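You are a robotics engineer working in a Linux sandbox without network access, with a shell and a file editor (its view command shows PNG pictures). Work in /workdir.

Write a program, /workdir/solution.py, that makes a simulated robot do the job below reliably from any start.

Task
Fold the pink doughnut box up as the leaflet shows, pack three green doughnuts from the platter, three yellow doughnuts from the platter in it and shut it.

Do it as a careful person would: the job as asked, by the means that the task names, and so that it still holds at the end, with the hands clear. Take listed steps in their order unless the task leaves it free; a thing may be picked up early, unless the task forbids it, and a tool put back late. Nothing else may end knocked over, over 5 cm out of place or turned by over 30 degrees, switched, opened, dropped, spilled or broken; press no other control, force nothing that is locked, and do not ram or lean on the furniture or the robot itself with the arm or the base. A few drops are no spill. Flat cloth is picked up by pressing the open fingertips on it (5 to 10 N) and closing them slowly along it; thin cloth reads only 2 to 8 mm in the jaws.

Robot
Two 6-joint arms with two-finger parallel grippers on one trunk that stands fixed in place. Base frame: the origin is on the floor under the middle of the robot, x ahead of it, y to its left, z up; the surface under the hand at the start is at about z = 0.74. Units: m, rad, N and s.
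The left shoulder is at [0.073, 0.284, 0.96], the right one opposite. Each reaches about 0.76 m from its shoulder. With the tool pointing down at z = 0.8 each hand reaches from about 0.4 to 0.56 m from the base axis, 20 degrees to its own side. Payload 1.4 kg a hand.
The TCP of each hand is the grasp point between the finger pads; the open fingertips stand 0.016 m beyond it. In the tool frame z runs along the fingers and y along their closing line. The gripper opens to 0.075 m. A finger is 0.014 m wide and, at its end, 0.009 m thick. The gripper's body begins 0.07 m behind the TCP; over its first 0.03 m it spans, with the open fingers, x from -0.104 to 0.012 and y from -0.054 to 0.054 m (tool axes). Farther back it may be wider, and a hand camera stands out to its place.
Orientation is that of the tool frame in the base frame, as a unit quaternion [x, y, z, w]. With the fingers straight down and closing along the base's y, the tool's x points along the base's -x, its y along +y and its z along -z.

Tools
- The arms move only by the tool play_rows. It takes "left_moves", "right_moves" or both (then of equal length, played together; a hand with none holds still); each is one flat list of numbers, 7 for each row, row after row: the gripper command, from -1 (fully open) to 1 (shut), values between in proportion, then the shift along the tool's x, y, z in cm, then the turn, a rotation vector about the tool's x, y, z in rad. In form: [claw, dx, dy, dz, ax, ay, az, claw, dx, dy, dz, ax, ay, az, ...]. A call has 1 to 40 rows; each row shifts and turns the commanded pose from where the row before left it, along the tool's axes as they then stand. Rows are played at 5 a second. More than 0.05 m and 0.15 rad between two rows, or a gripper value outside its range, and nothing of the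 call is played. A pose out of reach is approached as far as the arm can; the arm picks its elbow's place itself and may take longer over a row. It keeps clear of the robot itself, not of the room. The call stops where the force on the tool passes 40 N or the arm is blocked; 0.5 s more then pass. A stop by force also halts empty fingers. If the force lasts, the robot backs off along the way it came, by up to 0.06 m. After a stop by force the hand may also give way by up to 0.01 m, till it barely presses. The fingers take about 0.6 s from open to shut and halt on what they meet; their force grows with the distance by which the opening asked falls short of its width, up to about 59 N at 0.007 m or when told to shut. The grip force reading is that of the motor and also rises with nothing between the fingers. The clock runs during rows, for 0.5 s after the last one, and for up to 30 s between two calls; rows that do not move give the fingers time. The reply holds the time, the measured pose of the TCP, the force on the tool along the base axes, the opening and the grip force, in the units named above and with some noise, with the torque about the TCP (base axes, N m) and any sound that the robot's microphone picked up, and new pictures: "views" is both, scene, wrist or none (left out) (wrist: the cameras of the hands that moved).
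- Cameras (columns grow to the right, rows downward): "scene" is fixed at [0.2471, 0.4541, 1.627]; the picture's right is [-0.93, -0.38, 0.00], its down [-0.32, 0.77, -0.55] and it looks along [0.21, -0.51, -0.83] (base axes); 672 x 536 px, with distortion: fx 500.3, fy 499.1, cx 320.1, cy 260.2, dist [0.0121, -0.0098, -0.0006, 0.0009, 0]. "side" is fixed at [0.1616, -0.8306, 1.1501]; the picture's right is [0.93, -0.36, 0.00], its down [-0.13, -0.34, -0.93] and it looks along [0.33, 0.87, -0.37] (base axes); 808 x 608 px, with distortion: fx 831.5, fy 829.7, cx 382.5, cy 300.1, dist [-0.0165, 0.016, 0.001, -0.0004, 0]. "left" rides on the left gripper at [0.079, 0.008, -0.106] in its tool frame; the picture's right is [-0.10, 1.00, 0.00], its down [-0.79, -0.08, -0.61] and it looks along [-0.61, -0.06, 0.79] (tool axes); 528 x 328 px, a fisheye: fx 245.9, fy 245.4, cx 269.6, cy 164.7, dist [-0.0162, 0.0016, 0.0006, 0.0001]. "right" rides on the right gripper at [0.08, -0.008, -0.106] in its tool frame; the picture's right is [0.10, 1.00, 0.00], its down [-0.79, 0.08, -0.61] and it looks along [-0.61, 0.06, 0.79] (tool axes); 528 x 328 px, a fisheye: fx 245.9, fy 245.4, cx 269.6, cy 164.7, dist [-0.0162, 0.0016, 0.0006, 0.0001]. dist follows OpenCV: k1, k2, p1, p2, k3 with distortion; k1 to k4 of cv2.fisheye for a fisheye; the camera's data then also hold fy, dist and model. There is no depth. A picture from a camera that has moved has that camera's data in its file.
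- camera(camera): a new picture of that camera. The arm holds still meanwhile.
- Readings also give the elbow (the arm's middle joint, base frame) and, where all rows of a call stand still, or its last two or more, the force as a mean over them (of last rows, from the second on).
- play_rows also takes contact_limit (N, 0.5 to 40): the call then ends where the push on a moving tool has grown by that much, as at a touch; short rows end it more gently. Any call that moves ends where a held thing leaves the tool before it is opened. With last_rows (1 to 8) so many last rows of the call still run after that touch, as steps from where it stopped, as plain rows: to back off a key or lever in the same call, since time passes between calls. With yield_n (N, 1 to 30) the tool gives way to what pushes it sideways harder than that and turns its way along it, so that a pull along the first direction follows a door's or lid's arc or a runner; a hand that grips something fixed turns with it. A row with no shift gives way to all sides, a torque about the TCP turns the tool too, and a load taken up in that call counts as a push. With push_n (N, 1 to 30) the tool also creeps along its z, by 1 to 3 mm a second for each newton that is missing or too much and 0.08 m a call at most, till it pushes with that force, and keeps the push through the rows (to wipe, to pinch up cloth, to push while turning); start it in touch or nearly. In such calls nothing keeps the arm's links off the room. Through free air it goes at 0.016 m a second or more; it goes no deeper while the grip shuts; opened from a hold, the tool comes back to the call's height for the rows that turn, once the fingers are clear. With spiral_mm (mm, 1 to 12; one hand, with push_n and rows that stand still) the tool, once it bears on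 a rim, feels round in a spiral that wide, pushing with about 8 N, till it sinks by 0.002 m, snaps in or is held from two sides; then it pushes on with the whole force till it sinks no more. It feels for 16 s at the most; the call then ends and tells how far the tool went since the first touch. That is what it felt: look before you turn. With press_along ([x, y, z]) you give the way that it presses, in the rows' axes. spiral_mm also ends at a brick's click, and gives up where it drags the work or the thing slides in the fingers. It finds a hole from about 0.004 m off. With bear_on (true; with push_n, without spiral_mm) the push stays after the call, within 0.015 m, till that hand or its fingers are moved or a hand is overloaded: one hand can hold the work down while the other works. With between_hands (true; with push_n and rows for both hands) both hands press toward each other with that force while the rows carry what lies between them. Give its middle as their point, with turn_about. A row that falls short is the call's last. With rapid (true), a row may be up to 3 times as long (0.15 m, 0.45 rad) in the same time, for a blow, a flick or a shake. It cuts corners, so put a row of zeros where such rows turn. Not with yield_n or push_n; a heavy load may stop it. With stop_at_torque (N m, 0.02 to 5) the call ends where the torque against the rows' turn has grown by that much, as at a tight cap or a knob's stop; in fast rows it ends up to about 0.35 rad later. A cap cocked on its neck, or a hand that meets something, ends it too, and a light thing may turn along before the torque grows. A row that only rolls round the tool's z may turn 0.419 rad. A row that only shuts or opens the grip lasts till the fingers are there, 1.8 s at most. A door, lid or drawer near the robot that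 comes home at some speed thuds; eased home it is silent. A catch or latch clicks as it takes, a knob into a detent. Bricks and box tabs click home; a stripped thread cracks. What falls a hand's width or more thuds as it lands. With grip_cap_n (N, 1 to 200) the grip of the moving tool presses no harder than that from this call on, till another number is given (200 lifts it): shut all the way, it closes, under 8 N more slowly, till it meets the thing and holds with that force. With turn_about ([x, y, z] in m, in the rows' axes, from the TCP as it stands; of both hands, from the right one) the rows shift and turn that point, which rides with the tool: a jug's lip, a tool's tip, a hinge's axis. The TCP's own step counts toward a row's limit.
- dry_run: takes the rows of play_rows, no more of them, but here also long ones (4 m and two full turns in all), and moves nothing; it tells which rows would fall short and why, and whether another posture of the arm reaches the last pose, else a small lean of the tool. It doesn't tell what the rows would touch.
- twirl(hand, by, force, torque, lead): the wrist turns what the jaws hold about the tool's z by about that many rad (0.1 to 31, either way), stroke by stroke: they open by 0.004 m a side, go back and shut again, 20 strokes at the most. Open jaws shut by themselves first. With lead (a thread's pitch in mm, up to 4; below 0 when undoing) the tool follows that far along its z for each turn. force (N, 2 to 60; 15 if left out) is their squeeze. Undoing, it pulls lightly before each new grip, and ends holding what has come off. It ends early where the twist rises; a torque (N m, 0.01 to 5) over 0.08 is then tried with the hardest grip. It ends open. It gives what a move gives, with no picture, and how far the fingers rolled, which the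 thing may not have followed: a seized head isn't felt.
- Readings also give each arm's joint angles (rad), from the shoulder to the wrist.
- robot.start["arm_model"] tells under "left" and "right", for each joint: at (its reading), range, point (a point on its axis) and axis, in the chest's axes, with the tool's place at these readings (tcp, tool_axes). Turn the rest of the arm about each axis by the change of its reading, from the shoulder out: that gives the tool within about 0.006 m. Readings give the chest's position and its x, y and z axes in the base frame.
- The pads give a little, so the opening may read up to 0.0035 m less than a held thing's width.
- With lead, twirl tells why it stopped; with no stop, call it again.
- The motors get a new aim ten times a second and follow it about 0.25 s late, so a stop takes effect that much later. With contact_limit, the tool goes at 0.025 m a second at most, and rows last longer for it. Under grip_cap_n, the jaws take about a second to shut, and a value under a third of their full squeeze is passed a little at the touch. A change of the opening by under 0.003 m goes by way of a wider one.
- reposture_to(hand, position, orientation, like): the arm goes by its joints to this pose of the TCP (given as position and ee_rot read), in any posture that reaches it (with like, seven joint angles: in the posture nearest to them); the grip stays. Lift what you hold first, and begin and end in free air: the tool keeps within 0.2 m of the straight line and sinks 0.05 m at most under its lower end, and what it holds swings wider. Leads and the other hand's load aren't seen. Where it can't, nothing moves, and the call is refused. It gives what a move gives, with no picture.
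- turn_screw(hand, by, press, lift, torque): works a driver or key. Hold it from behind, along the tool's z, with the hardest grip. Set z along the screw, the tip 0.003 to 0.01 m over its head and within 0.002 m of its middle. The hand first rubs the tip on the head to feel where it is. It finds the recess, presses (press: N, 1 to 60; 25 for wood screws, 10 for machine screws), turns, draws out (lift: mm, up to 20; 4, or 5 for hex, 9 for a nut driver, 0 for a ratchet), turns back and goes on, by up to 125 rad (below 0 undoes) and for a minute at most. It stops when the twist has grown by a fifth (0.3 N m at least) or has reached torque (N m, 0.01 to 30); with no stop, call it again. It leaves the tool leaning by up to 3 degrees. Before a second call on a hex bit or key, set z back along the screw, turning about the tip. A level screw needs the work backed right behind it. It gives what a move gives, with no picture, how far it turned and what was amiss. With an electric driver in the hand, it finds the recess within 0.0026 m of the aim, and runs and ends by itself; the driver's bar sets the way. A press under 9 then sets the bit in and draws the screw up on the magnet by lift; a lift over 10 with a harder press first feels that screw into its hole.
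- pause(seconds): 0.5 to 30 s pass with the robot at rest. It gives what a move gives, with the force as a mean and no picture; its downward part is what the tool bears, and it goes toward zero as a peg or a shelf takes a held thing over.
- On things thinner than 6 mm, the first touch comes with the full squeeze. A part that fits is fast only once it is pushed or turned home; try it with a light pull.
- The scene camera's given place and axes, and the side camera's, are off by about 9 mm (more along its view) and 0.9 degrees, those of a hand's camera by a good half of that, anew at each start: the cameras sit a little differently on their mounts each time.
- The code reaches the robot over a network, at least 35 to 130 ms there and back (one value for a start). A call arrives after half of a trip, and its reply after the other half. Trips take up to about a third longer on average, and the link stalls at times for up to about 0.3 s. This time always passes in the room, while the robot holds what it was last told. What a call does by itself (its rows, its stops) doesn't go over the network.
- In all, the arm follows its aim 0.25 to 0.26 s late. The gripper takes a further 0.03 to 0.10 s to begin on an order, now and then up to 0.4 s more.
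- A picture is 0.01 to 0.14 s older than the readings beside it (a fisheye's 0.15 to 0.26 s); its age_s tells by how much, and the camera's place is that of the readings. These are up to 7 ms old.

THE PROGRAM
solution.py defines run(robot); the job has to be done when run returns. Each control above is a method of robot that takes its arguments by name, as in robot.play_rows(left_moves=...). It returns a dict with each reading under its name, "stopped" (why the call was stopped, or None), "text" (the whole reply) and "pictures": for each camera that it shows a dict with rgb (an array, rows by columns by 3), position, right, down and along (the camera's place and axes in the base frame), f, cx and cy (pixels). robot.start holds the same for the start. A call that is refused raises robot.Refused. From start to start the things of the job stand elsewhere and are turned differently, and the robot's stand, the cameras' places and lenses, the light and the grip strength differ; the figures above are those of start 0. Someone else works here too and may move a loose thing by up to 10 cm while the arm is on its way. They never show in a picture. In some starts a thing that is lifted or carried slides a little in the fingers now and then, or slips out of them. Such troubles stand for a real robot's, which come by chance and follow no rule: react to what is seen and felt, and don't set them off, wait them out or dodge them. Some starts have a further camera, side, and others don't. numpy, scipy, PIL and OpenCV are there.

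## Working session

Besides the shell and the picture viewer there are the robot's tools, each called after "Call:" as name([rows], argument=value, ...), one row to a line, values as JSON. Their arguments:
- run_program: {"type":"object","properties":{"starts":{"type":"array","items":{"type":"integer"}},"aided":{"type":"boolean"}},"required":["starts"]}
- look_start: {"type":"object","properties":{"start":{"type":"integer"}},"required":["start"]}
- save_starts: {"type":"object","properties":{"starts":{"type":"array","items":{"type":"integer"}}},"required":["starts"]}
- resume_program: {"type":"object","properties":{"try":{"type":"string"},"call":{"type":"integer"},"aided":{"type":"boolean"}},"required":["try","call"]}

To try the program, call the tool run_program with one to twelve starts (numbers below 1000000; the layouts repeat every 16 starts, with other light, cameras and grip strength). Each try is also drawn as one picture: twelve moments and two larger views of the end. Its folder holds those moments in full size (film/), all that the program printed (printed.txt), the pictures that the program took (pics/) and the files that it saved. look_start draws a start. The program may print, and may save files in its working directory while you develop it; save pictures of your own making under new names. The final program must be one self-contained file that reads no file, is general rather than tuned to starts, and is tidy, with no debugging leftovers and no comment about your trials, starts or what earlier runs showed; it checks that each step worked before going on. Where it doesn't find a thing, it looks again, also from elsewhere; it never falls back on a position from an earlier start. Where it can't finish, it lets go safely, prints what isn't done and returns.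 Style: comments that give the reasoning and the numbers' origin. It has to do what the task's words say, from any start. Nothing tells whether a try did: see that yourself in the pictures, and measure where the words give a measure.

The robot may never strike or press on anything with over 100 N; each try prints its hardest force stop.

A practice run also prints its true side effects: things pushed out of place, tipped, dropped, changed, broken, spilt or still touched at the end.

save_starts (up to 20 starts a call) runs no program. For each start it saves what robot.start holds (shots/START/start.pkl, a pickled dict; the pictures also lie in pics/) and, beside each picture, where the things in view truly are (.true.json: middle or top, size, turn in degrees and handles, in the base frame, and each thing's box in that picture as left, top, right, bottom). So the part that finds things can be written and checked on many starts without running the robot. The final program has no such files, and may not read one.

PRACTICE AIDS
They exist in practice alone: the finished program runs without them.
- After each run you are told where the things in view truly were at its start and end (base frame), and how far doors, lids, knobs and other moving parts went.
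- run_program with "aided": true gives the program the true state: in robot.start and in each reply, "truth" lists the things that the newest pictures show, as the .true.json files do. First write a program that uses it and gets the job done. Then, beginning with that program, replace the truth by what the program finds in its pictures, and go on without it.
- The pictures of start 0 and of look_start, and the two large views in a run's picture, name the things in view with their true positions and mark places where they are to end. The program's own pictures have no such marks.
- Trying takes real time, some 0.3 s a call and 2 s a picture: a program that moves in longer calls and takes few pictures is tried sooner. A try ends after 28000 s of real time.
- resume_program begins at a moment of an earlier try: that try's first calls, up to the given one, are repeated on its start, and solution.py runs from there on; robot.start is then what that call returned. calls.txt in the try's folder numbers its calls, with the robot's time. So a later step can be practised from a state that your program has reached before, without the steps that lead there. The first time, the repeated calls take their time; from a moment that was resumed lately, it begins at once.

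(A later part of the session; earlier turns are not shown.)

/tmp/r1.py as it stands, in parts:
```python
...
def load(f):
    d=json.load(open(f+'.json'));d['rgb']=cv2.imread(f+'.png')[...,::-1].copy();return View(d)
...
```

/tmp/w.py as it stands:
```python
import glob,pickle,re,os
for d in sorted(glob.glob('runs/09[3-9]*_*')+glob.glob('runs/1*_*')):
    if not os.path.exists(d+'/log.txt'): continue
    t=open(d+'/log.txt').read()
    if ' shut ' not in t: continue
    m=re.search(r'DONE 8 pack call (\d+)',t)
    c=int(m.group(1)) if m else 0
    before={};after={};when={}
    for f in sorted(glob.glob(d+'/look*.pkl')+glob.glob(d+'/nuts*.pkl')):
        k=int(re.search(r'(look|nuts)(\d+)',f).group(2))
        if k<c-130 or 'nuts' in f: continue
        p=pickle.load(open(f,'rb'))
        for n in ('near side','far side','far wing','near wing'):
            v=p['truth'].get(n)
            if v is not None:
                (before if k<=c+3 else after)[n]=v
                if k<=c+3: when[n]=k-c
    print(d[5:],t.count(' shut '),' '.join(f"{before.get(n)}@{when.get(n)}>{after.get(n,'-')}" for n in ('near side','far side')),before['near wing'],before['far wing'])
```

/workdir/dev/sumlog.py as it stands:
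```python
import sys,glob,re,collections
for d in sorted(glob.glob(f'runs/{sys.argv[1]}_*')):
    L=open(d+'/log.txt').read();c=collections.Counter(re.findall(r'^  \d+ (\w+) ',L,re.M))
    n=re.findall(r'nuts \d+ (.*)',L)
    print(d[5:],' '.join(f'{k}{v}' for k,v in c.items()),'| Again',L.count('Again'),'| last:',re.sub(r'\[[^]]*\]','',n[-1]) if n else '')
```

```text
truly, at the start (base frame, m): pink doughnut box middle [0.499, 0.125, 0.741], turned -4.0 degrees; green doughnut middle [0.407, -0.294, 0.755], turned 163.0 degrees; pink doughnut box inside top [0.5, 0.127, 0.743], turned -4.0 degrees; green doughnut middle [0.452, -0.144, 0.755], turned 88.0 degrees; green doughnut middle [0.504, -0.241, 0.755], turned 16.0 degrees; yellow doughnut middle [0.482, -0.316, 0.755], turned -125.0 degrees; yellow doughnut middle [0.43, -0.219, 0.755], turned -55.0 degrees; yellow doughnut middle [0.527, -0.166, 0.755], turned 158.0 degrees; pink doughnut box left front ear middle [0.359, 0.027, 0.741], turned to -0.0 degrees (shut 90.0, open 0.0); pink doughnut box left side middle [0.366, 0.135, 0.741], turned to 0.0 degrees (shut 90.0, open 0.0); pink doughnut box left back ear middle [0.374, 0.24, 0.741], turned to 0.0 degrees (shut 90.0, open 0.0); pink doughnut box front wall middle [0.492, 0.019, 0.741], turned to -0.0 degrees (shut 90.0, open 0.0); pink doughnut box wall top middle [0.49, -0.009, 0.741], turned to -0.0 degrees (shut 90.0, open 0.0); pink doughnut box inner wall middle [0.488, -0.036, 0.741], turned to -0.0 degrees (shut 90.0, open 0.0); pink doughnut box back wall middle [0.507, 0.231, 0.741], turned to -0.0 degrees (shut 90.0, open 0.0); purple t-shirt middle [0.475, -0.573, 0.77]
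truly, at the end (base frame, m): pink doughnut box middle [0.414, 0.071, 0.741], turned -1.0 degrees; green doughnut middle [0.47, 0.115, 0.754], turned 30.0 degrees; pink doughnut box inside top [0.415, 0.072, 0.743], turned -1.0 degrees; green doughnut middle [0.349, 0.103, 0.754], turned 116.0 degrees; green doughnut middle [0.481, 0.044, 0.754], turned 162.0 degrees; yellow doughnut middle [0.348, 0.04, 0.754], turned 84.0 degrees; yellow doughnut middle [0.41, 0.104, 0.754], turned -156.0 degrees; yellow doughnut middle [0.413, 0.042, 0.754], turned 20.0 degrees; platter middle [0.465, -0.231, 0.746], turned -16.0 degrees; purple t-shirt middle [0.475, -0.573, 0.77]; washing basket middle [0.47, -0.565, 0.762], turned -90.0 degrees; pink doughnut box left back ear middle [0.334, 0.151, 0.766], turned to 89.4 degrees (shut 90.0, open 0.0); pink doughnut box left front ear middle [0.333, -0.006, 0.766], turned to 89.6 degrees (shut 90.0, open 0.0); pink doughnut box wall top middle [0.413, -0.008, 0.791], turned to 81.9 degrees (shut 90.0, open 0.0); pink doughnut box back wall middle [0.416, 0.153, 0.766], turned to 87.3 degrees (shut 90.0, open 0.0); pink doughnut box front wall middle [0.413, -0.011, 0.766], turned to 89.5 degrees (shut 90.0, open 0.0)
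truly, parts that move: pink doughnut box left front ear turns from 90 (shut) to 0 (open) degrees: -0 at the start, -34 to 141.3 on the way, 89.6 at the end; pink doughnut box left side turns from 90 (shut) to 0 (open) degrees: 0 at the start, 0 to 149.5 on the way, 89.2 at the end; pink doughnut box left back ear turns from 90 (shut) to 0 (open) degrees: 0 at the start, -34.4 to 144.3 on the way, 89.4 at the end; pink doughnut box front wall turns from 90 (shut) to 0 (open) degrees: -0 at the start, -0 to 91.4 on the way, 89.5 at the end; pink doughnut box wall top turns from 90 (shut) to 0 (open) degrees: -0 at the start, -0 to 98 on the way, 81.9 at the end; pink doughnut box inner wall turns from 90 (shut) to 0 (open) degrees: -0 at the start, -0 to 109.7 on the way, 97.2 at the end; pink doughnut box back wall turns from 90 (shut) to 0 (open) degrees: -0 at the start, -1.6 to 90.5 on the way, 87.3 at the end; pink doughnut box left lid wing turns from 90 (shut) to 0 (open) degrees: 0 at the start, 0 to 146.8 on the way, 87.6 at the end
ALL DONE

start 352: the program ran to its end; ended at 1345 s after 351 calls; force stops 1, the hardest at 40 N; side effects: none; picture: runs/101_start352/film.png
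truly, at the start (base frame, m): pink doughnut box middle [0.498, 0.026, 0.741], turned -1.0 degrees; green doughnut middle [0.426, -0.252, 0.755], turned 73.0 degrees; pink doughnut box inside top [0.498, 0.027, 0.743], turned -1.0 degrees; green doughnut middle [0.478, -0.349, 0.755], turned -74.0 degrees; green doughnut middle [0.576, -0.296, 0.755], turned -3.0 degrees; yellow doughnut middle [0.553, -0.371, 0.755], turned 68.0 degrees; yellow doughnut middle [0.501, -0.274, 0.755], turned -145.0 degrees; yellow doughnut middle [0.404, -0.326, 0.755], turned 144.0 degrees; pink doughnut box left front ear middle [0.363, -0.08, 0.741], turned to -0.0 degrees (shut 90.0, open 0.0); pink doughnut box left side middle [0.364, 0.027, 0.741], turned to 0.0 degrees (shut 90.0, open 0.0); pink doughnut box left back ear middle [0.365, 0.133, 0.741], turned to 0.0 degrees (shut 90.0, open 0.0); pink doughnut box front wall middle [0.497, -0.081, 0.741], turned to -0.0 degrees (shut 90.0, open 0.0); pink doughnut box wall top middle [0.496, -0.108, 0.741], turned to -0.0 degrees (shut 90.0, open 0.0); purple t-shirt middle [0.475, -0.623, 0.77]; pink doughnut box inner wall middle [0.496, -0.136, 0.741], turned to -0.0 degrees (shut 90.0, open 0.0); washing basket middle [0.47, -0.615, 0.762], turned -90.0 degrees
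truly, at the end (base frame, m): pink doughnut box middle [0.404, 0.069, 0.741], turned -1.0 degrees; green doughnut middle [0.472, 0.113, 0.754], turned 3.0 degrees; pink doughnut box inside top [0.404, 0.07, 0.743], turned -1.0 degrees; green doughnut middle [0.335, 0.106, 0.754], turned -137.0 degrees; green doughnut middle [0.473, 0.04, 0.754], turned 15.0 degrees; yellow doughnut middle [0.34, 0.036, 0.754], turned 8.0 degrees; yellow doughnut middle [0.403, 0.1, 0.754], turned -41.0 degrees; yellow doughnut middle [0.405, 0.041, 0.754], turned 144.0 degrees; platter middle [0.49, -0.311, 0.746], turned -107.0 degrees; pink doughnut box left front ear middle [0.323, -0.009, 0.766], turned to 89.6 degrees (shut 90.0, open 0.0); pink doughnut box wall top middle [0.403, -0.01, 0.791], turned to 80.7 degrees (shut 90.0, open 0.0); pink doughnut box left back ear middle [0.323, 0.148, 0.766], turned to 89.4 degrees (shut 90.0, open 0.0); pink doughnut box front wall middle [0.403, -0.013, 0.766], turned to 89.5 degrees (shut 90.0, open 0.0); purple t-shirt middle [0.475, -0.623, 0.77]; washing basket middle [0.47, -0.615, 0.762], turned -90.0 degrees; pink doughnut box inner wall middle [0.403, -0.006, 0.768], turned to 98.3 degrees (shut 90.0, open 0.0)
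truly, parts that move: pink doughnut box left front ear turns from 90 (shut) to 0 (open) degrees: -0 at the start, -33.7 to 145.6 on the way, 89.6 at the end; pink doughnut box left side turns from 90 (shut) to 0 (open) degrees: 0 at the start, 0 to 149.5 on the way, 89.6 at the end; pink doughnut box left back ear turns from 90 (shut) to 0 (open) degrees: 0 at the start, -34.2 to 145.5 on the way, 89.4 at the end; pink doughnut box front wall turns from 90 (shut) to 0 (open) degrees: -0 at the start, -0 to 90.8 on the way, 89.5 at the end; pink doughnut box wall top turns from 90 (shut) to 0 (open) degrees: -0 at the start, -0 to 98.6 on the way, 80.7 at the end; pink doughnut box inner wall turns from 90 (shut) to 0 (open) degrees: -0 at the start, -0 to 108.6 on the way, 98.3 at the end; pink doughnut box left lid wing turns from 90 (shut) to 0 (open) degrees: 0 at the start, 0 to 149.8 on the way, 88.4 at the end; pink doughnut box lid flap turns from 90 (shut) to 0 (open) degrees: 0 at the start, 0 to 127.6 on the way, 87.5 at the end
ALL DONE

start 353: the program ran to its end; ended at 1296 s after 336 calls; force stops 1, the hardest at 40 N; side effects: none; picture: runs/101_start353/film.png
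truly, at the start (base frame, m): pink doughnut box middle [0.381, 0.263, 0.741], turned -7.0 degrees; green doughnut middle [0.352, -0.08, 0.755], turned -164.0 degrees; pink doughnut box inside top [0.382, 0.264, 0.743], turned -7.0 degrees; green doughnut middle [0.428, 0.001, 0.755], turned 125.0 degrees; green doughnut middle [0.508, -0.074, 0.755], turned -88.0 degrees; yellow doughnut middle [0.35, -0.002, 0.755], turned -93.0 degrees; yellow doughnut middle [0.506, 0.004, 0.755], turned -17.0 degrees; yellow doughnut middle [0.43, -0.077, 0.755], turned 54.0 degrees; purple t-shirt middle [0.375, -0.423, 0.77]; washing basket middle [0.37, -0.415, 0.762], turned -90.0 degrees; pink doughnut box left front ear middle [0.235, 0.173, 0.741], turned to -0.0 degrees (shut 90.0, open 0.0); pink doughnut box front wall middle [0.368, 0.157, 0.741], turned to -0.0 degrees (shut 90.0, open 0.0); pink doughnut box left side middle [0.249, 0.28, 0.741], turned to 0.0 degrees (shut 90.0, open 0.0); pink doughnut box wall top middle [0.364, 0.13, 0.741], turned to -0.0 degrees (shut 90.0, open 0.0); pink doughnut box inner wall middle [0.36, 0.103, 0.741], turned to -0.0 degrees (shut 90.0, open 0.0); pink doughnut box left back ear middle [0.263, 0.385, 0.741], turned to 0.0 degrees (shut 90.0, open 0.0)
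truly, at the end (base frame, m): pink doughnut box middle [0.346, 0.154, 0.741], turned 1.0 degrees; green doughnut middle [0.409, 0.187, 0.754], turned -14.0 degrees; pink doughnut box inside top [0.346, 0.156, 0.743], turned 1.0 degrees; green doughnut middle [0.286, 0.186, 0.754], turned -174.0 degrees; green doughnut middle [0.41, 0.127, 0.754], turned -73.0 degrees; yellow doughnut middle [0.278, 0.124, 0.754], turned -158.0 degrees; yellow doughnut middle [0.353, 0.185, 0.754], turned -47.0 degrees; yellow doughnut middle [0.349, 0.127, 0.754], turned 23.0 degrees; purple t-shirt middle [0.375, -0.423, 0.77]; washing basket middle [0.37, -0.415, 0.762], turned -90.0 degrees; pink doughnut box left back ear middle [0.262, 0.23, 0.766], turned to 89.5 degrees (shut 90.0, open 0.0); pink doughnut box back wall middle [0.344, 0.236, 0.766], turned to 88.4 degrees (shut 90.0, open 0.0); pink doughnut box right back ear middle [0.426, 0.234, 0.766], turned to 89.5 degrees (shut 90.0, open 0.0); pink doughnut box lid middle [0.346, 0.16, 0.79], turned to 92.1 degrees (shut 90.0, open 0.0); pink doughnut box left lid wing middle [0.24, 0.155, 0.771], turned to 87.8 degrees (shut 90.0, open 0.0); pink doughnut box left side middle [0.236, 0.151, 0.766], turned to 89.5 degrees (shut 90.0, open 0.0)
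truly, parts that move: pink doughnut box left front ear turns from 90 (shut) to 0 (open) degrees: -0 at the start, -30.6 to 137.1 on the way, 89.6 at the end; pink doughnut box front wall turns from 90 (shut) to 0 (open) degrees: -0 at the start, -0 to 91.5 on the way, 89.5 at the end; pink doughnut box left side turns from 90 (shut) to 0 (open) degrees: 0 at the start, 0 to 148.8 on the way, 89.5 at the end; pink doughnut box wall top turns from 90 (shut) to 0 (open) degrees: -0 at the start, -0 to 97.7 on the way, 80.5 at the end; pink doughnut box inner wall turns from 90 (shut) to 0 (open) degrees: -0 at the start, -0 to 108.9 on the way, 98.6 at the end; pink doughnut box left back ear turns from 90 (shut) to 0 (open) degrees: 0 at the start, -31.1 to 143.2 on the way, 89.5 at the end; pink doughnut box back wall turns from 90 (shut) to 0 (open) degrees: -0 at the start, -1.5 to 90.5 on the way, 88.4 at the end; pink doughnut box left lid wing turns from 90 (shut) to 0 (open) degrees: 0 at the start, 0 to 146.7 on the way, 87.8 at the end
ALL DONE

start 354: the program ran to its end; ended at 1196 s after 315 calls; force stops 0; side effects: none; picture: runs/101_start354/film.png
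truly, at the start (base frame, m): pink doughnut box middle [0.403, 0.178, 0.741], turned -12.0 degrees; green doughnut middle [0.382, -0.198, 0.755], turned -28.0 degrees; pink doughnut box inside top [0.403, 0.18, 0.743], turned -12.0 degrees; green doughnut middle [0.276, -0.167, 0.755], turned 119.0 degrees; green doughnut middle [0.413, -0.092, 0.755], turned 43.0 degrees; yellow doughnut middle [0.45, -0.161, 0.755], turned 114.0 degrees; yellow doughnut middle [0.313, -0.236, 0.755], turned -170.0 degrees; yellow doughnut middle [0.344, -0.13, 0.755], turned -99.0 degrees; pink doughnut box left front ear middle [0.25, 0.1, 0.741], turned to -0.0 degrees (shut 90.0, open 0.0); pink doughnut box front wall middle [0.381, 0.074, 0.741], turned to -0.0 degrees (shut 90.0, open 0.0); pink doughnut box wall top middle [0.376, 0.047, 0.741], turned to -0.0 degrees (shut 90.0, open 0.0); pink doughnut box left side middle [0.272, 0.205, 0.741], turned to 0.0 degrees (shut 90.0, open 0.0); pink doughnut box inner wall middle [0.37, 0.02, 0.741], turned to -0.0 degrees (shut 90.0, open 0.0); platter middle [0.363, -0.164, 0.746], turned -61.0 degrees; pink doughnut box left back ear middle [0.294, 0.309, 0.741], turned to 0.0 degrees (shut 90.0, open 0.0); pink doughnut box back wall middle [0.424, 0.282, 0.741], turned to -0.0 degrees (shut 90.0, open 0.0)
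truly, at the end (base frame, m): pink doughnut box middle [0.343, 0.066, 0.741], turned -4.0 degrees; pink doughnut box inside top [0.343, 0.068, 0.743], turned -4.0 degrees; green doughnut middle [0.274, 0.109, 0.754], turned -146.0 degrees; green doughnut middle [0.403, 0.035, 0.754], turned -18.0 degrees; yellow doughnut middle [0.276, 0.039, 0.754], turned 85.0 degrees; yellow doughnut middle [0.341, 0.099, 0.754], turned -70.0 degrees; yellow doughnut middle [0.343, 0.04, 0.754], turned 177.0 degrees; purple t-shirt middle [0.375, -0.523, 0.77]; washing basket middle [0.37, -0.515, 0.762], turned -90.0 degrees; platter middle [0.36, -0.162, 0.746], turned -62.0 degrees; pink doughnut box left back ear middle [0.266, 0.15, 0.766], turned to 89.4 degrees (shut 90.0, open 0.0); pink doughnut box wall top middle [0.338, -0.012, 0.791], turned to 82.5 degrees (shut 90.0, open 0.0); pink doughnut box back wall middle [0.348, 0.149, 0.766], turned to 87.3 degrees (shut 90.0, open 0.0); pink doughnut box left front ear middle [0.258, -0.007, 0.766], turned to 89.6 degrees (shut 90.0, open 0.0); pink doughnut box front wall middle [0.337, -0.015, 0.766], turned to 89.5 degrees (shut 90.0, open 0.0); pink doughnut box inner wall middle [0.338, -0.008, 0.767], turned to 96.6 degrees (shut 90.0, open 0.0)
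truly, parts that move: pink doughnut box left front ear turns from 90 (shut) to 0 (open) degrees: -0 at the start, -31.7 to 140.3 on the way, 89.6 at the end; pink doughnut box front wall turns from 90 (shut) to 0 (open) degrees: -0 at the start, -0 to 91.2 on the way, 89.5 at the end; pink doughnut box wall top turns from 90 (shut) to 0 (open) degrees: -0 at the start, -0 to 97.5 on the way, 82.5 at the end; pink doughnut box left side turns from 90 (shut) to 0 (open) degrees: 0 at the start, 0 to 149 on the way, 88.9 at the end; pink doughnut box inner wall turns from 90 (shut) to 0 (open) degrees: -0 at the start, -0 to 110.4 on the way, 96.6 at the end; pink doughnut box left back ear turns from 90 (shut) to 0 (open) degrees: 0 at the start, -32.2 to 143.9 on the way, 89.4 at the end; pink doughnut box back wall turns from 90 (shut) to 0 (open) degrees: -0 at the start, -1.6 to 90.5 on the way, 87.3 at the end; pink doughnut box left lid wing turns from 90 (shut) to 0 (open) degrees: 0 at the start, 0 to 147 on the way, 87.8 at the end
ALL DONE

start 355: the program ran to its end; ended at 1274 s after 341 calls; force stops 2, the hardest at 40 N; side effects: none; picture: runs/101_start355/film.png
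truly, at the start (base frame, m): pink doughnut box middle [0.355, 0.124, 0.741], turned -8.0 degrees; green doughnut middle [0.46, -0.286, 0.755], turned -77.0 degrees; pink doughnut box inside top [0.356, 0.126, 0.743], turned -8.0 degrees; green doughnut middle [0.464, -0.13, 0.755], turned -1.0 degrees; green doughnut middle [0.384, -0.206, 0.755], turned -148.0 degrees; yellow doughnut middle [0.462, -0.208, 0.755], turned 141.0 degrees; yellow doughnut middle [0.382, -0.284, 0.755], turned -6.0 degrees; yellow doughnut middle [0.386, -0.128, 0.755], turned 70.0 degrees; platter middle [0.423, -0.207, 0.746], turned 179.0 degrees; pink doughnut box left front ear middle [0.209, 0.035, 0.741], turned to -0.0 degrees (shut 90.0, open 0.0); pink doughnut box front wall middle [0.341, 0.018, 0.741], turned to -0.0 degrees (shut 90.0, open 0.0); pink doughnut box wall top middle [0.338, -0.009, 0.741], turned to -0.0 degrees (shut 90.0, open 0.0); pink doughnut box inner wall middle [0.334, -0.036, 0.741], turned to -0.0 degrees (shut 90.0, open 0.0); pink doughnut box left side middle [0.223, 0.141, 0.741], turned to 0.0 degrees (shut 90.0, open 0.0); pink doughnut box right front ear middle [0.474, 0.0, 0.741], turned to -0.0 degrees (shut 90.0, open 0.0); pink doughnut box left back ear middle [0.237, 0.246, 0.741], turned to 0.0 degrees (shut 90.0, open 0.0)
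truly, at the end (base frame, m): pink doughnut box middle [0.346, 0.08, 0.741], turned 4.0 degrees; green doughnut middle [0.407, 0.118, 0.754], turned 77.0 degrees; pink doughnut box inside top [0.346, 0.081, 0.743], turned 4.0 degrees; green doughnut middle [0.276, 0.111, 0.754], turned -137.0 degrees; green doughnut middle [0.413, 0.055, 0.754], turned 137.0 degrees; yellow doughnut middle [0.288, 0.045, 0.754], turned -174.0 degrees; yellow doughnut middle [0.342, 0.117, 0.754], turned 125.0 degrees; yellow doughnut middle [0.354, 0.054, 0.754], turned 10.0 degrees; platter middle [0.423, -0.207, 0.746], turned 179.0 degrees; purple t-shirt middle [0.325, -0.573, 0.77]; washing basket middle [0.32, -0.565, 0.762], turned -90.0 degrees; pink doughnut box wall top middle [0.352, 0.001, 0.791], turned to 82.6 degrees (shut 90.0, open 0.0); pink doughnut box left front ear middle [0.273, -0.005, 0.766], turned to 89.6 degrees (shut 90.0, open 0.0); pink doughnut box front wall middle [0.353, -0.002, 0.766], turned to 89.5 degrees (shut 90.0, open 0.0); pink doughnut box left back ear middle [0.259, 0.152, 0.766], turned to 89.5 degrees (shut 90.0, open 0.0); pink doughnut box back wall middle [0.34, 0.162, 0.766], turned to 88.5 degrees (shut 90.0, open 0.0)
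truly, parts that move: pink doughnut box left front ear turns from 90 (shut) to 0 (open) degrees: -0 at the start, -31.5 to 145.1 on the way, 89.6 at the end; pink doughnut box front wall turns from 90 (shut) to 0 (open) degrees: -0 at the start, -0 to 90.7 on the way, 89.5 at the end; pink doughnut box wall top turns from 90 (shut) to 0 (open) degrees: -0 at the start, -0 to 97.7 on the way, 82.6 at the end; pink doughnut box inner wall turns from 90 (shut) to 0 (open) degrees: -0 at the start, -0 to 111.1 on the way, 96.5 at the end; pink doughnut box left side turns from 90 (shut) to 0 (open) degrees: 0 at the start, 0 to 148.9 on the way, 88.8 at the end; pink doughnut box right front ear turns from 90 (shut) to 0 (open) degrees: -0 at the start, -41.2 to 134.6 on the way, 89.6 at the end; pink doughnut box left back ear turns from 90 (shut) to 0 (open) degrees: 0 at the start, -32 to 144.9 on the way, 89.5 at the end; pink doughnut box left lid wing turns from 90 (shut) to 0 (open) degrees: 0 at the start, 0 to 147.3 on the way, 87.8 at the end
ALL DONE

start 360: the program ran to its end; ended at 1304 s after 342 calls; force stops 1, the hardest at 40 N; side effects: none; picture: runs/101_start360/film.png
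truly, at the start (base frame, m): pink doughnut box middle [0.456, 0.35, 0.741], turned 4.0 degrees; green doughnut middle [0.322, 0.01, 0.755], turned 119.0 degrees; pink doughnut box inside top [0.456, 0.351, 0.743], turned 4.0 degrees; green doughnut middle [0.362, -0.141, 0.755], turned -165.0 degrees; green doughnut middle [0.417, -0.046, 0.755], turned 48.0 degrees; yellow doughnut middle [0.437, -0.121, 0.755], turned -94.0 degrees; yellow doughnut middle [0.397, 0.03, 0.755], turned -170.0 degrees; yellow doughnut middle [0.342, -0.066, 0.755], turned -23.0 degrees; purple t-shirt middle [0.425, -0.423, 0.77]; washing basket middle [0.42, -0.415, 0.762], turned -90.0 degrees; pink doughnut box left front ear middle [0.329, 0.234, 0.741], turned to -0.0 degrees (shut 90.0, open 0.0); pink doughnut box inner wall middle [0.466, 0.188, 0.741], turned to -0.0 degrees (shut 90.0, open 0.0); pink doughnut box wall top middle [0.464, 0.216, 0.741], turned to -0.0 degrees (shut 90.0, open 0.0); pink doughnut box left side middle [0.323, 0.341, 0.741], turned to 0.0 degrees (shut 90.0, open 0.0); pink doughnut box front wall middle [0.463, 0.243, 0.741], turned to -0.0 degrees (shut 90.0, open 0.0); platter middle [0.379, -0.056, 0.746], turned 15.0 degrees
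truly, at the end (base frame, m): pink doughnut box middle [0.355, 0.185, 0.741], turned 2.0 degrees; green doughnut middle [0.407, 0.218, 0.754], turned -162.0 degrees; pink doughnut box inside top [0.355, 0.187, 0.743], turned 2.0 degrees; green doughnut middle [0.29, 0.219, 0.754], turned 137.0 degrees; green doughnut middle [0.418, 0.159, 0.754], turned -150.0 degrees; yellow doughnut middle [0.295, 0.161, 0.754], turned 100.0 degrees; yellow doughnut middle [0.348, 0.221, 0.754], turned -38.0 degrees; yellow doughnut middle [0.358, 0.161, 0.754], turned -109.0 degrees; purple t-shirt middle [0.425, -0.423, 0.77]; washing basket middle [0.42, -0.415, 0.762], turned -90.0 degrees; pink doughnut box left back ear middle [0.271, 0.261, 0.766], turned to 89.4 degrees (shut 90.0, open 0.0); pink doughnut box back wall middle [0.352, 0.268, 0.766], turned to 87.3 degrees (shut 90.0, open 0.0); pink doughnut box right back ear middle [0.434, 0.266, 0.766], turned to 89.4 degrees (shut 90.0, open 0.0); pink doughnut box lid middle [0.354, 0.193, 0.792], turned to 91.7 degrees (shut 90.0, open 0.0); pink doughnut box left lid wing middle [0.249, 0.186, 0.773], turned to 87.8 degrees (shut 90.0, open 0.0); pink doughnut box left side middle [0.245, 0.182, 0.766], turned to 89.5 degrees (shut 90.0, open 0.0)
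truly, parts that move: pink doughnut box left front ear turns from 90 (shut) to 0 (open) degrees: -0 at the start, -30.8 to 144.3 on the way, 89.6 at the end; pink doughnut box inner wall turns from 90 (shut) to 0 (open) degrees: -0 at the start, -0 to 110.1 on the way, 99.4 at the end; pink doughnut box wall top turns from 90 (shut) to 0 (open) degrees: -0 at the start, -0 to 97.6 on the way, 79.7 at the end; pink doughnut box left side turns from 90 (shut) to 0 (open) degrees: 0 at the start, 0 to 148.8 on the way, 89.5 at the end; pink doughnut box front wall turns from 90 (shut) to 0 (open) degrees: -0 at the start, -0 to 90.7 on the way, 89.5 at the end; pink doughnut box left back ear turns from 90 (shut) to 0 (open) degrees: 0 at the start, -31.3 to 143.6 on the way, 89.4 at the end; pink doughnut box right front ear turns from 90 (shut) to 0 (open) degrees: -0 at the start, -43.9 to 131.3 on the way, 89.6 at the end; pink doughnut box right side turns from 90 (shut) to 0 (open) degrees: 0 at the start, 0 to 151.9 on the way, 90 at the end
ALL DONE
```

```bash
cd /workdir; python3 dev/sumlog.py 101 | cut -c1-200; sed -n '/DONE 7/,$p' runs/101_start354/log.txt | cut -c1-220 | tail -22; sed -i "s#runs/09\[3-9\]\*_\*#runs/101_*#; s#+glob.glob('runs/1\*_\*')##" /tmp/w.py; python3 /tmp/w.py
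```

```text
101_start345 pinch8 slide2 fold11 carry8 twist4 tilt1 latch1 roll1 lift_back1 raise_back1 pack_one6 shut1 | Again 0 | last: 6 in g g g y y y true g g g y y y
101_start346 pinch10 fold11 carry8 twist4 tilt1 latch1 roll1 lift_back1 raise_back1 pack_one6 shut1 | Again 0 | last: 6 in g g y y y g true g g g y y y
101_start347 slide4 pinch13 fold10 twist4 carry7 tilt1 latch1 roll1 lift_back1 raise_back1 pack_one6 shut1 | Again 0 | last: 6 in g g g y y y true g g g y y y
101_start348 pinch9 slide1 fold10 carry7 twist4 tilt1 latch1 roll1 lift_back1 raise_back1 pack_one6 shut1 | Again 0 | last: 6 in g g g y y y true g g g y y y
101_start349 pinch5 fold10 twist4 carry7 tilt1 latch1 roll1 lift_back1 raise_back1 pack_one6 shut1 | Again 0 | last: 6 in g g y y y g true g g g y y y
101_start350 pinch9 fold10 twist4 carry9 tilt1 latch1 roll1 lift_back1 raise_back1 pack_one6 shut1 | Again 0 | last: 6 in g g y y y g true g g g y y y
101_start351 pinch6 fold10 slide1 carry10 twist4 tilt1 latch1 roll1 lift_back1 raise_back1 pack_one6 shut1 | Again 0 | last: 6 in g g g y y y true g g g y y y
101_start352 slide3 pinch7 fold13 carry10 twist4 tilt1 latch1 roll1 lift_back1 raise_back1 pack_one6 shut1 | Again 0 | last: 6 in g g y y y g true g g g y y y
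101_start353 slide2 pinch11 fold10 carry8 twist4 tilt1 latch1 roll1 lift_back1 raise_back1 pack_one6 shut1 | Again 0 | last: 6 in g g g y y y true g g g y y y
101_start354 pinch6 fold10 carry7 twist4 tilt1 latch1 roll1 lift_back1 raise_back1 pack_one7 shut1 | Again 0 | last: 6 in g g g y y y true g g g y y y
101_start355 slide2 pinch11 fold10 twist4 carry7 tilt1 latch1 roll1 lift_back1 raise_back1 pack_one6 shut1 | Again 0 | last: 6 in g g y y y g true g g g y y y
101_start360 pinch10 fold10 carry9 twist4 tilt1 latch1 roll1 lift_back1 raise_back1 pack_one6 shut1 | Again 0 | last: 6 in g g g y y y true g g g y y y
    nuts 244 6 in g[63,35] true g[62,31,14]
    nuts 245 6 in g[63,35] true g[62,31,14]
    nuts 254 6 in g[-68,34] g[63,35] true g[62,31,14] g[-68,33,14]
  244 pack_one  at[340,94,9]
    nuts 255 6 in g[-68,34] g[63,35] true g[62,31,14] g[-68,33,14]
    nuts 264 6 in g[72,-38] g[68,26] g[-68,34] true g[60,35,14] g[-68,33,14] g[64,-28,14]
  254 pack_one  at[339,92,3]
    nuts 265 6 in g[72,-38] g[68,26] g[-68,34] true g[60,35,14] g[-68,33,14] g[64,-28,14]
    nuts 274 6 in g[60,35] g[-71,38] y[-65,-31] g[72,-38] true g[61,34,14] g[-71,37,14] g[64,-29,14] y[-64,-33,14]
  264 pack_one  at[344,85,-20]
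    nuts 275 6 in g[60,35] g[-71,38] y[-65,-31] g[72,-38] true g[61,34,14] g[-71,37,14] g[64,-29,14] y[-64,-33,14]
    look 280 0.67 off[6,1,7]
    nuts 284 6 in g[65,-27] g[62,38] g[-70,39] y[-4,35] y[-65,-29] true g[62,37,14] g[-72,37,14] g[64,-29,14] y[-65,-32,14] y[-4,33,14]
  274 pack_one  at[345,87,-20] fbe=84
    nuts 285 6 in g[65,-27] g[62,38] g[-70,39] y[-4,35] y[-65,-29] true g[62,37,14] g[-72,37,14] g[64,-29,14] y[-65,-32,14] y[-4,33,14]
    nuts 294 6 in g[-70,38] g[63,38] g[63,-27] y[-64,-31] y[3,-27] y[-3,32] true g[62,36,14] g[-71,37,14] g[62,-29,14] y[-65,-31,14] y[-5,32,14] y[1,-27,14]
  284 pack_one  at[344,87,-24]
DONE 8 pack call 294 t1121 cpu199
  294 shut  at[343,83,-24]
    look 314 0.84 lf74/88
    look 314 0.03 off[4,-5,1] lid65/92 lf74/88 dlid=8
DONE 9 shut_lid call 314 t1182 cpu212
101_start345 1 88.8@1>- 89.9@1>- 86.6 87.9
101_start346 1 88.8@1>- 89.3@1>- 86.7 87.7
101_start347 1 88.7@1>- 89.0@1>- 86.4 88.4
101_start348 1 89.0@1>- 88.7@1>- 86.7 87.7
101_start349 1 89.0@1>- 88.6@1>- 85.1 87.4
101_start350 1 88.9@1>- 89.5@1>- 87.0 87.4
101_start351 1 89.2@1>- 89.6@1>- 86.7 87.6
101_start352 1 89.6@1>- 89.4@1>- 88.5 87.4
101_start353 1 88.7@-4>- 88.7@1>- 86.6 87.4
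101_start354 1 88.9@1>- 88.8@1>- 86.7 87.8
101_start355 1 88.8@1>- 88.8@1>- 87.0 87.4
101_start360 1 88.6@1>- 90.0@-4>- 86.4 87.7
```

View /workdir/runs/101_start354/film.png

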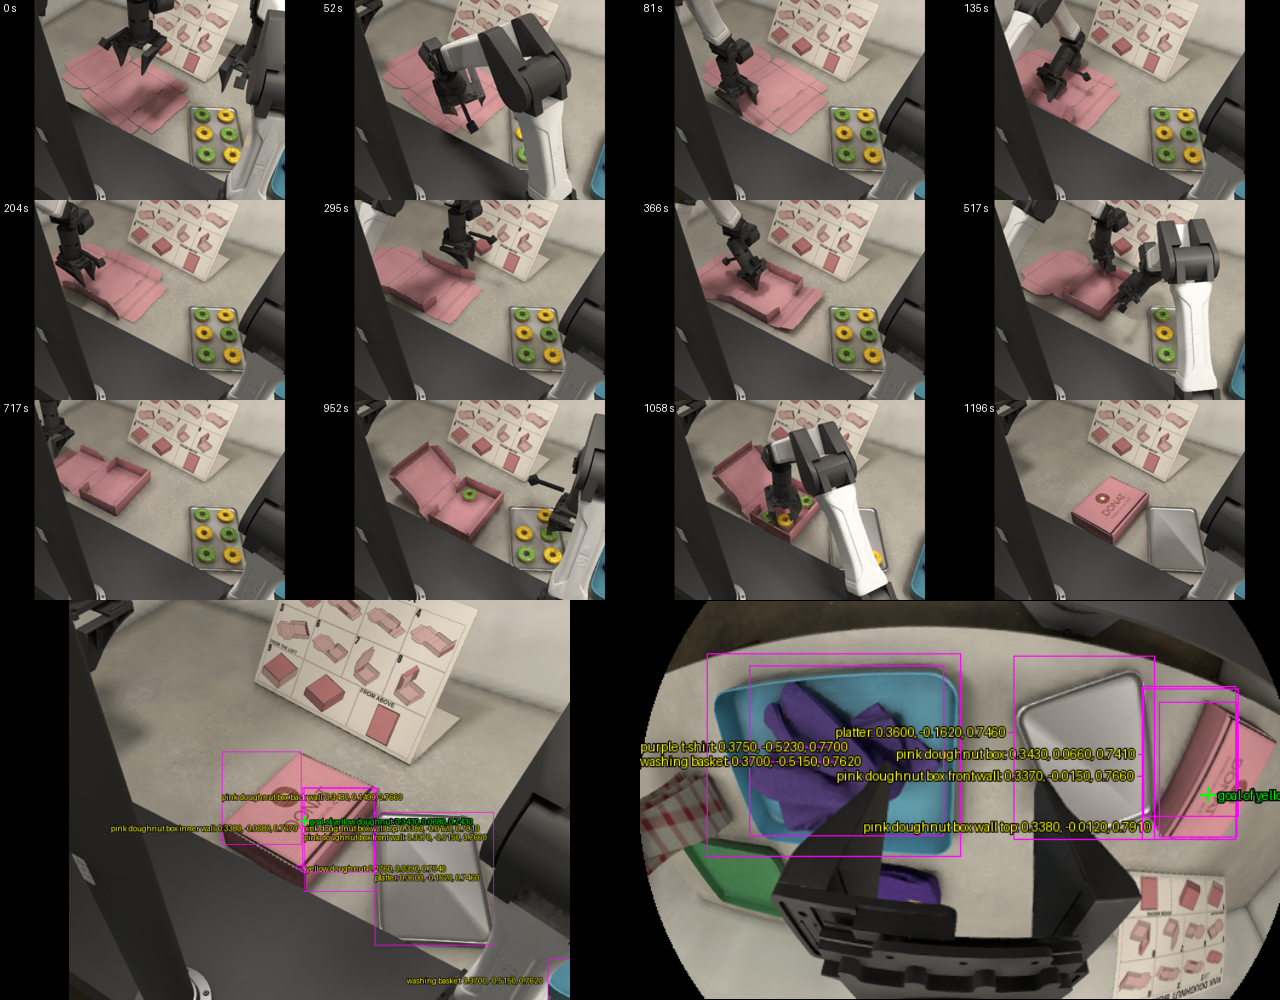

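```bash
cd /workdir; python3 - <<'E'
import glob,pickle
for d in sorted(glob.glob('runs/101_*')+glob.glob('runs/100_*')):
    f=sorted(glob.glob(d+'/look*.pkl'))[-1];p=pickle.load(open(f,'rb'))
    print(d[5:],{k:p['truth'].get(k) for k in('lid','lid flap','back wall')})
E
cat src/c_view.py | head -150; wc -l src/*.py
```

```text
100_start324 {'lid': 92.1, 'lid flap': 88.2, 'back wall': None}
100_start327 {'lid': 92.0, 'lid flap': 88.3, 'back wall': None}
100_start329 {'lid': 92.0, 'lid flap': 88.3, 'back wall': None}
100_start330 {'lid': 92.3, 'lid flap': 88.0, 'back wall': None}
100_start332 {'lid': 31.9, 'lid flap': 75.1, 'back wall': None}
100_start333 {'lid': 92.4, 'lid flap': 87.8, 'back wall': None}
100_start334 {'lid': 92.1, 'lid flap': 88.3, 'back wall': 90.4}
100_start335 {'lid': 92.5, 'lid flap': 87.7, 'back wall': None}
100_start336 {'lid': 94.8, 'lid flap': 85.0, 'back wall': 87.7}
100_start337 {'lid': 92.1, 'lid flap': 88.2, 'back wall': None}
100_start341 {'lid': 92.2, 'lid flap': 87.9, 'back wall': None}
100_start344 {'lid': 92.0, 'lid flap': 88.3, 'back wall': None}
101_start345 {'lid': 91.9, 'lid flap': 87.7, 'back wall': None}
101_start346 {'lid': 91.9, 'lid flap': 87.6, 'back wall': None}
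101_start347 {'lid': 91.9, 'lid flap': 87.7, 'back wall': None}
101_start348 {'lid': 91.9, 'lid flap': 87.7, 'back wall': None}
101_start349 {'lid': 91.9, 'lid flap': 87.6, 'back wall': None}
101_start350 {'lid': 91.7, 'lid flap': 87.8, 'back wall': None}
101_start351 {'lid': 91.8, 'lid flap': 87.8, 'back wall': None}
101_start352 {'lid': 92.0, 'lid flap': 87.5, 'back wall': None}
101_start353 {'lid': 92.1, 'lid flap': 87.8, 'back wall': None}
101_start354 {'lid': 91.7, 'lid flap': 87.8, 'back wall': None}
101_start355 {'lid': 92.0, 'lid flap': 87.9, 'back wall': None}
101_start360 {'lid': 91.7, 'lid flap': 87.8, 'back wall': None}
# ----------------------------------------------------------------------------- pictures

class View:
    """One picture with its lens and the camera's pose T (columns: right, down, along, place)."""

    def __init__(self, picture):
        self.rgb = np.asarray(picture["rgb"])
        self.T = pose(picture["position"], np.array([picture[k] for k in ("right", "down", "along")]).T)
        self.focal = np.array([picture["f"], picture.get("fy", picture["f"])])
        self.centre = np.array([picture["cx"], picture["cy"]])
        self.dist = np.array(picture.get("dist", [0] * 5), float)
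        self.fisheye = picture.get("model") == "fisheye"
        smooth = cv2.GaussianBlur(self.rgb.astype(np.float32), (0, 0), 0.7)
        self.light = smooth.mean(2)
        # Red against green tells the card from the grey table whatever the brightness.
        self.pink = (smooth[..., 0] - smooth[..., 1]) / (smooth[..., 0] + smooth[..., 1] + 30)
        self.smooth = smooth
        self.dark = 0.33 * np.percentile(self.light, 80)  # fingers, arms and floor are darker than this
        # Icing and dough lack blue. They hide the box as the fingers do, so for its sake they count as dark.
        blue = smooth[..., 2] / (smooth[..., 1] + 1)
        self.bare = self.light * (blue > 0.72 * np.median(blue[self.light > self.dark]))
        # +1 where the picture shows pink card, -1 where it shows none, 0 where there is no telling.
        lit = self.bare > self.dark
        self.card = np.float32(lit * np.where(self.pink > np.percentile(self.pink[lit], 25) + 0.07, 1, -1))
        # Patches of card, numbered from 1. The leaflet's drawings, under 90 pixels across, are none,
        # and a cut edge with its shadow, some 10 pixels wide, doesn't part one.
        _, labels, stats, _ = cv2.connectedComponentsWithStats(cv2.erode(np.uint8(self.card > 0), np.ones((3, 3), np.uint8)))
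        solid = np.uint8((labels > 0) & (stats[:, 2:4].max(1) > 90)[labels])
        self.patches = solid * cv2.connectedComponents(cv2.dilate(solid, np.ones((13, 13), np.uint8)))[1]

    def project(self, P, T=None):
        T = self.T if T is None else T
        x, y, z = np.moveaxis((P - T[:3, 3]) @ T[:3, :3], -1, 0)
        k = self.dist
        if self.fisheye:
            r = np.hypot(x, y) + 1e-12
            t = np.arctan2(r, z)
            scale = t * np.polyval([*k[3::-1], 1], t * t) / r
            u, v = x * scale, y * scale
        else:
            a, b = x / np.maximum(z, 1e-3), y / np.maximum(z, 1e-3)
            r2 = np.minimum(a * a + b * b, 1.5)
            scale = 1 + r2 * (k[0] + r2 * (k[1] + r2 * k[4]))
            u = a * scale + 2 * k[2] * a * b + k[3] * (r2 + 2 * a * a)
            v = b * scale + k[2] * (r2 + 2 * b * b) + 2 * k[3] * a * b
        return np.stack([u, v], -1) * self.focal + self.centre

    def rays(self, uv, T=None):
        T = self.T if T is None else T
        p = (np.asarray(uv, float) - self.centre) / self.focal
        r = np.linalg.norm(p, axis=-1, keepdims=True) + 1e-12
        if self.fisheye:
            t = r
            for _ in range(3):
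                t = r / np.polyval([*self.dist[3::-1], 1], t * t)
            d = np.concatenate([p / r * np.sin(t), np.cos(t)], -1)
        else:
            d = np.concatenate([p / (1 + r * r * (self.dist[0] + r * r * self.dist[1])), np.ones_like(r)], -1)
        return unit(d) @ T[:3, :3].T

    @staticmethod
    def sample(image, uv, outside=0.0):
        return map_coordinates(image, [uv[..., 1], uv[..., 0]], order=1, cval=outside)

    def fingertips(self, expected):
        """Pixel of each dark finger's end near where it is expected, or NaN where the ground is too dark."""
        found = np.full((2, 2), np.nan)
        grey = self.rgb.astype(np.float32).mean(2)
        for i, (u, v) in enumerate(expected.astype(int) - 18):
            patch = cv2.resize(grey[v:v + 48, u:u + 36], None, fx=4, fy=4, interpolation=cv2.INTER_CUBIC)
            dark, bright = np.percentile(patch, [3, 60])
            if bright - dark < 35:
                continue
            _, labels, stats, _ = cv2.connectedComponentsWithStats((patch < (dark + bright) / 2).astype(np.uint8))
            rows, cols = np.nonzero(labels == 1 + stats[1:, cv2.CC_STAT_AREA].argmax())
            if rows.min() > 2:
                found[i] = u + (cols[rows < rows.min() + 4].mean() + 0.5) / 4 - 0.5, v + rows.min() / 4 - 0.5
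        return found


def mismatch(view, box):
    """Card that hangs together with the box but shows outside its silhouette, and bare ground inside it, as a share of it.
    Edges alone may fit a wrong model: a flat flap's end passes for a wall's top if the box has slid by that much."""
    shape, frames = np.zeros(view.card.shape, np.uint8), box.frames()
    for name, p in PANELS.items():
        rim = np.linspace(p.outline, np.roll(p.outline, -1, 0), 8, endpoint=False, axis=1).reshape(-1, 3)
        cv2.fillPoly(shape, [np.round(view.project(apply(frames[name], rim))).astype(np.int32)], 1)
    own = np.bincount(view.patches[shape > 0], minlength=view.patches.max() + 1) > 200
    outside = view.patches[cv2.dilate(shape, np.ones((11, 11), np.uint8)) == 0]
    area = max(np.count_nonzero(shape * view.card), 1)
    # Gleams on the fingers and the other arm may cover a tenth of the box.
    bare = np.count_nonzero(view.card[cv2.erode(shape, np.ones((11, 11), np.uint8)) > 0] < 0)
    return own[outside[outside > 0]].sum() / area + max(0, bare / area - 0.1)


def search_box(view, box, yaws):
    """Place of the box as it is folded, by sliding its silhouette over the picture as thrown on the table,
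    and how well that matches (0..1)."""
    cell, half = 0.005, 100
    xs, ys = np.arange(-0.3, 1.15, cell), np.arange(-0.65, 1.1, cell)
    ground = np.stack([*np.meshgrid(xs, ys, indexing="ij"), np.full((len(xs), len(ys)), box.z)], -1)
    seen = view.sample(view.card, view.project(ground)).astype(np.float32)
    eye, trial, best = view.T[:3, 3], box.copy(), (-1.0, None)
    for yaw in yaws:
        trial.place[2] = yaw
        shape, frames = np.zeros((2 * half + 1,) * 2, np.uint8), trial.frames()
        for name, p in PANELS.items():
            rays = apply(frames[name], p.outline) - eye
            thrown = eye + rays * (eye[2] - box.z) / np.maximum(-rays[:, 2:], 0.02)
            cv2.fillPoly(shape, [np.round((thrown[:, :2] - box.place[:2])[:, ::-1] / cell + half).astype(int)], 1)
        rim = cv2.dilate(shape, np.ones((9, 9), np.uint8)) - shape
        # Bare table round it counts for less than card within it, or a box that is only partly in view would be drawn into it.
        score = cv2.matchTemplate(seen, np.float32(0.8 * shape / shape.sum() - 0.2 * rim / rim.sum()), cv2.TM_CCORR)
        i, j = np.unravel_index(score.argmax(), score.shape)
        if score[i, j] > best[0]:
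            best = (float(score[i, j]), np.array([xs[i + half], ys[j + half], yaw]))
    return best[1], best[0]


class Outline:
    """The stretches of the box's edges where a camera should see the pink end, and where it does.
    It ends against the background, and on both sides of a cut edge, which shows the pale inside of the card."""

    def __init__(self, view, T, box, reach):
        frames, eye = box.frames(), T[:3, 3]
        names = np.concatenate([[name] * len(p.points) for name, p in PANELS.items()])
        local, cut = np.concatenate([p.points for p in PANELS.values()]), np.concatenate(list(CUT.values()))
        world = box.edge_points()
        outward = np.concatenate([p.point_normals @ frames[name][:3, :3].T for name, p in PANELS.items()])
        upward = np.concatenate([np.tile(frames[name][:3, 2], (len(p.points), 1)) for name, p in PANELS.items()])
        face = np.sign(((eye - world) * upward).sum(1))[:, None]  # the one that is turned to the camera
        rim = face * upward * 0.4 * CARD
        near, far = view.project(world + rim, T), view.project(world - rim, T)
        tangent = unit(view.project(world + rim + 0.001 * np.cross(upward, outward), T) - near)
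        normal = np.c_[tangent[:, 1], -tangent[:, 0]]
        facing = ((eye - world) * outward).sum(1) > 0
        away = view.project(world + rim + 0.001 * outward - facing[:, None] * rim, T) - near
        normal *= np.sign((away * normal).sum(1))[:, None]
        probe = world - rim + 0.001 * outward - eye
        pale = cut & facing & (((far - near) * normal).sum(1) > 2)
        pale &= first_hit(frames, eye, unit(probe)) > np.linalg.norm(probe, axis=1) - 0.001

        def card(uv):
            return np.isfinite(first_hit(frames, eye, view.rays(uv, T)))

        # The foot of a panel seen edge-on would be mistaken for its top.
        distinct = cut | (np.linalg.norm(near[:, None] - near[pale], axis=-1).min(1, initial=99) > reach + 7)
        keep = np.r_[distinct & card(near - 4 * normal) & (pale | ~card(near + 4 * normal)), pale & card(far + 4 * normal)]
        uv, normal, tangent = np.r_[near, far], np.r_[normal, -normal], np.r_[tangent, tangent]
        keep &= (uv > 4).all(1) & (uv < np.array(view.rgb.shape[1::-1]) - 5).all(1)
   115 src/a_geom.py
   122 src/b_box.py
   299 src/c_view.py
   187 src/d_arm.py
    53 src/e_room.py
   255 src/f_rig.py
   249 src/g_flap.py
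   345 src/h_tray.py
   164 src/i_pack.py
   184 src/j_job.py
    13 src/z_run.py
  1986 total
```

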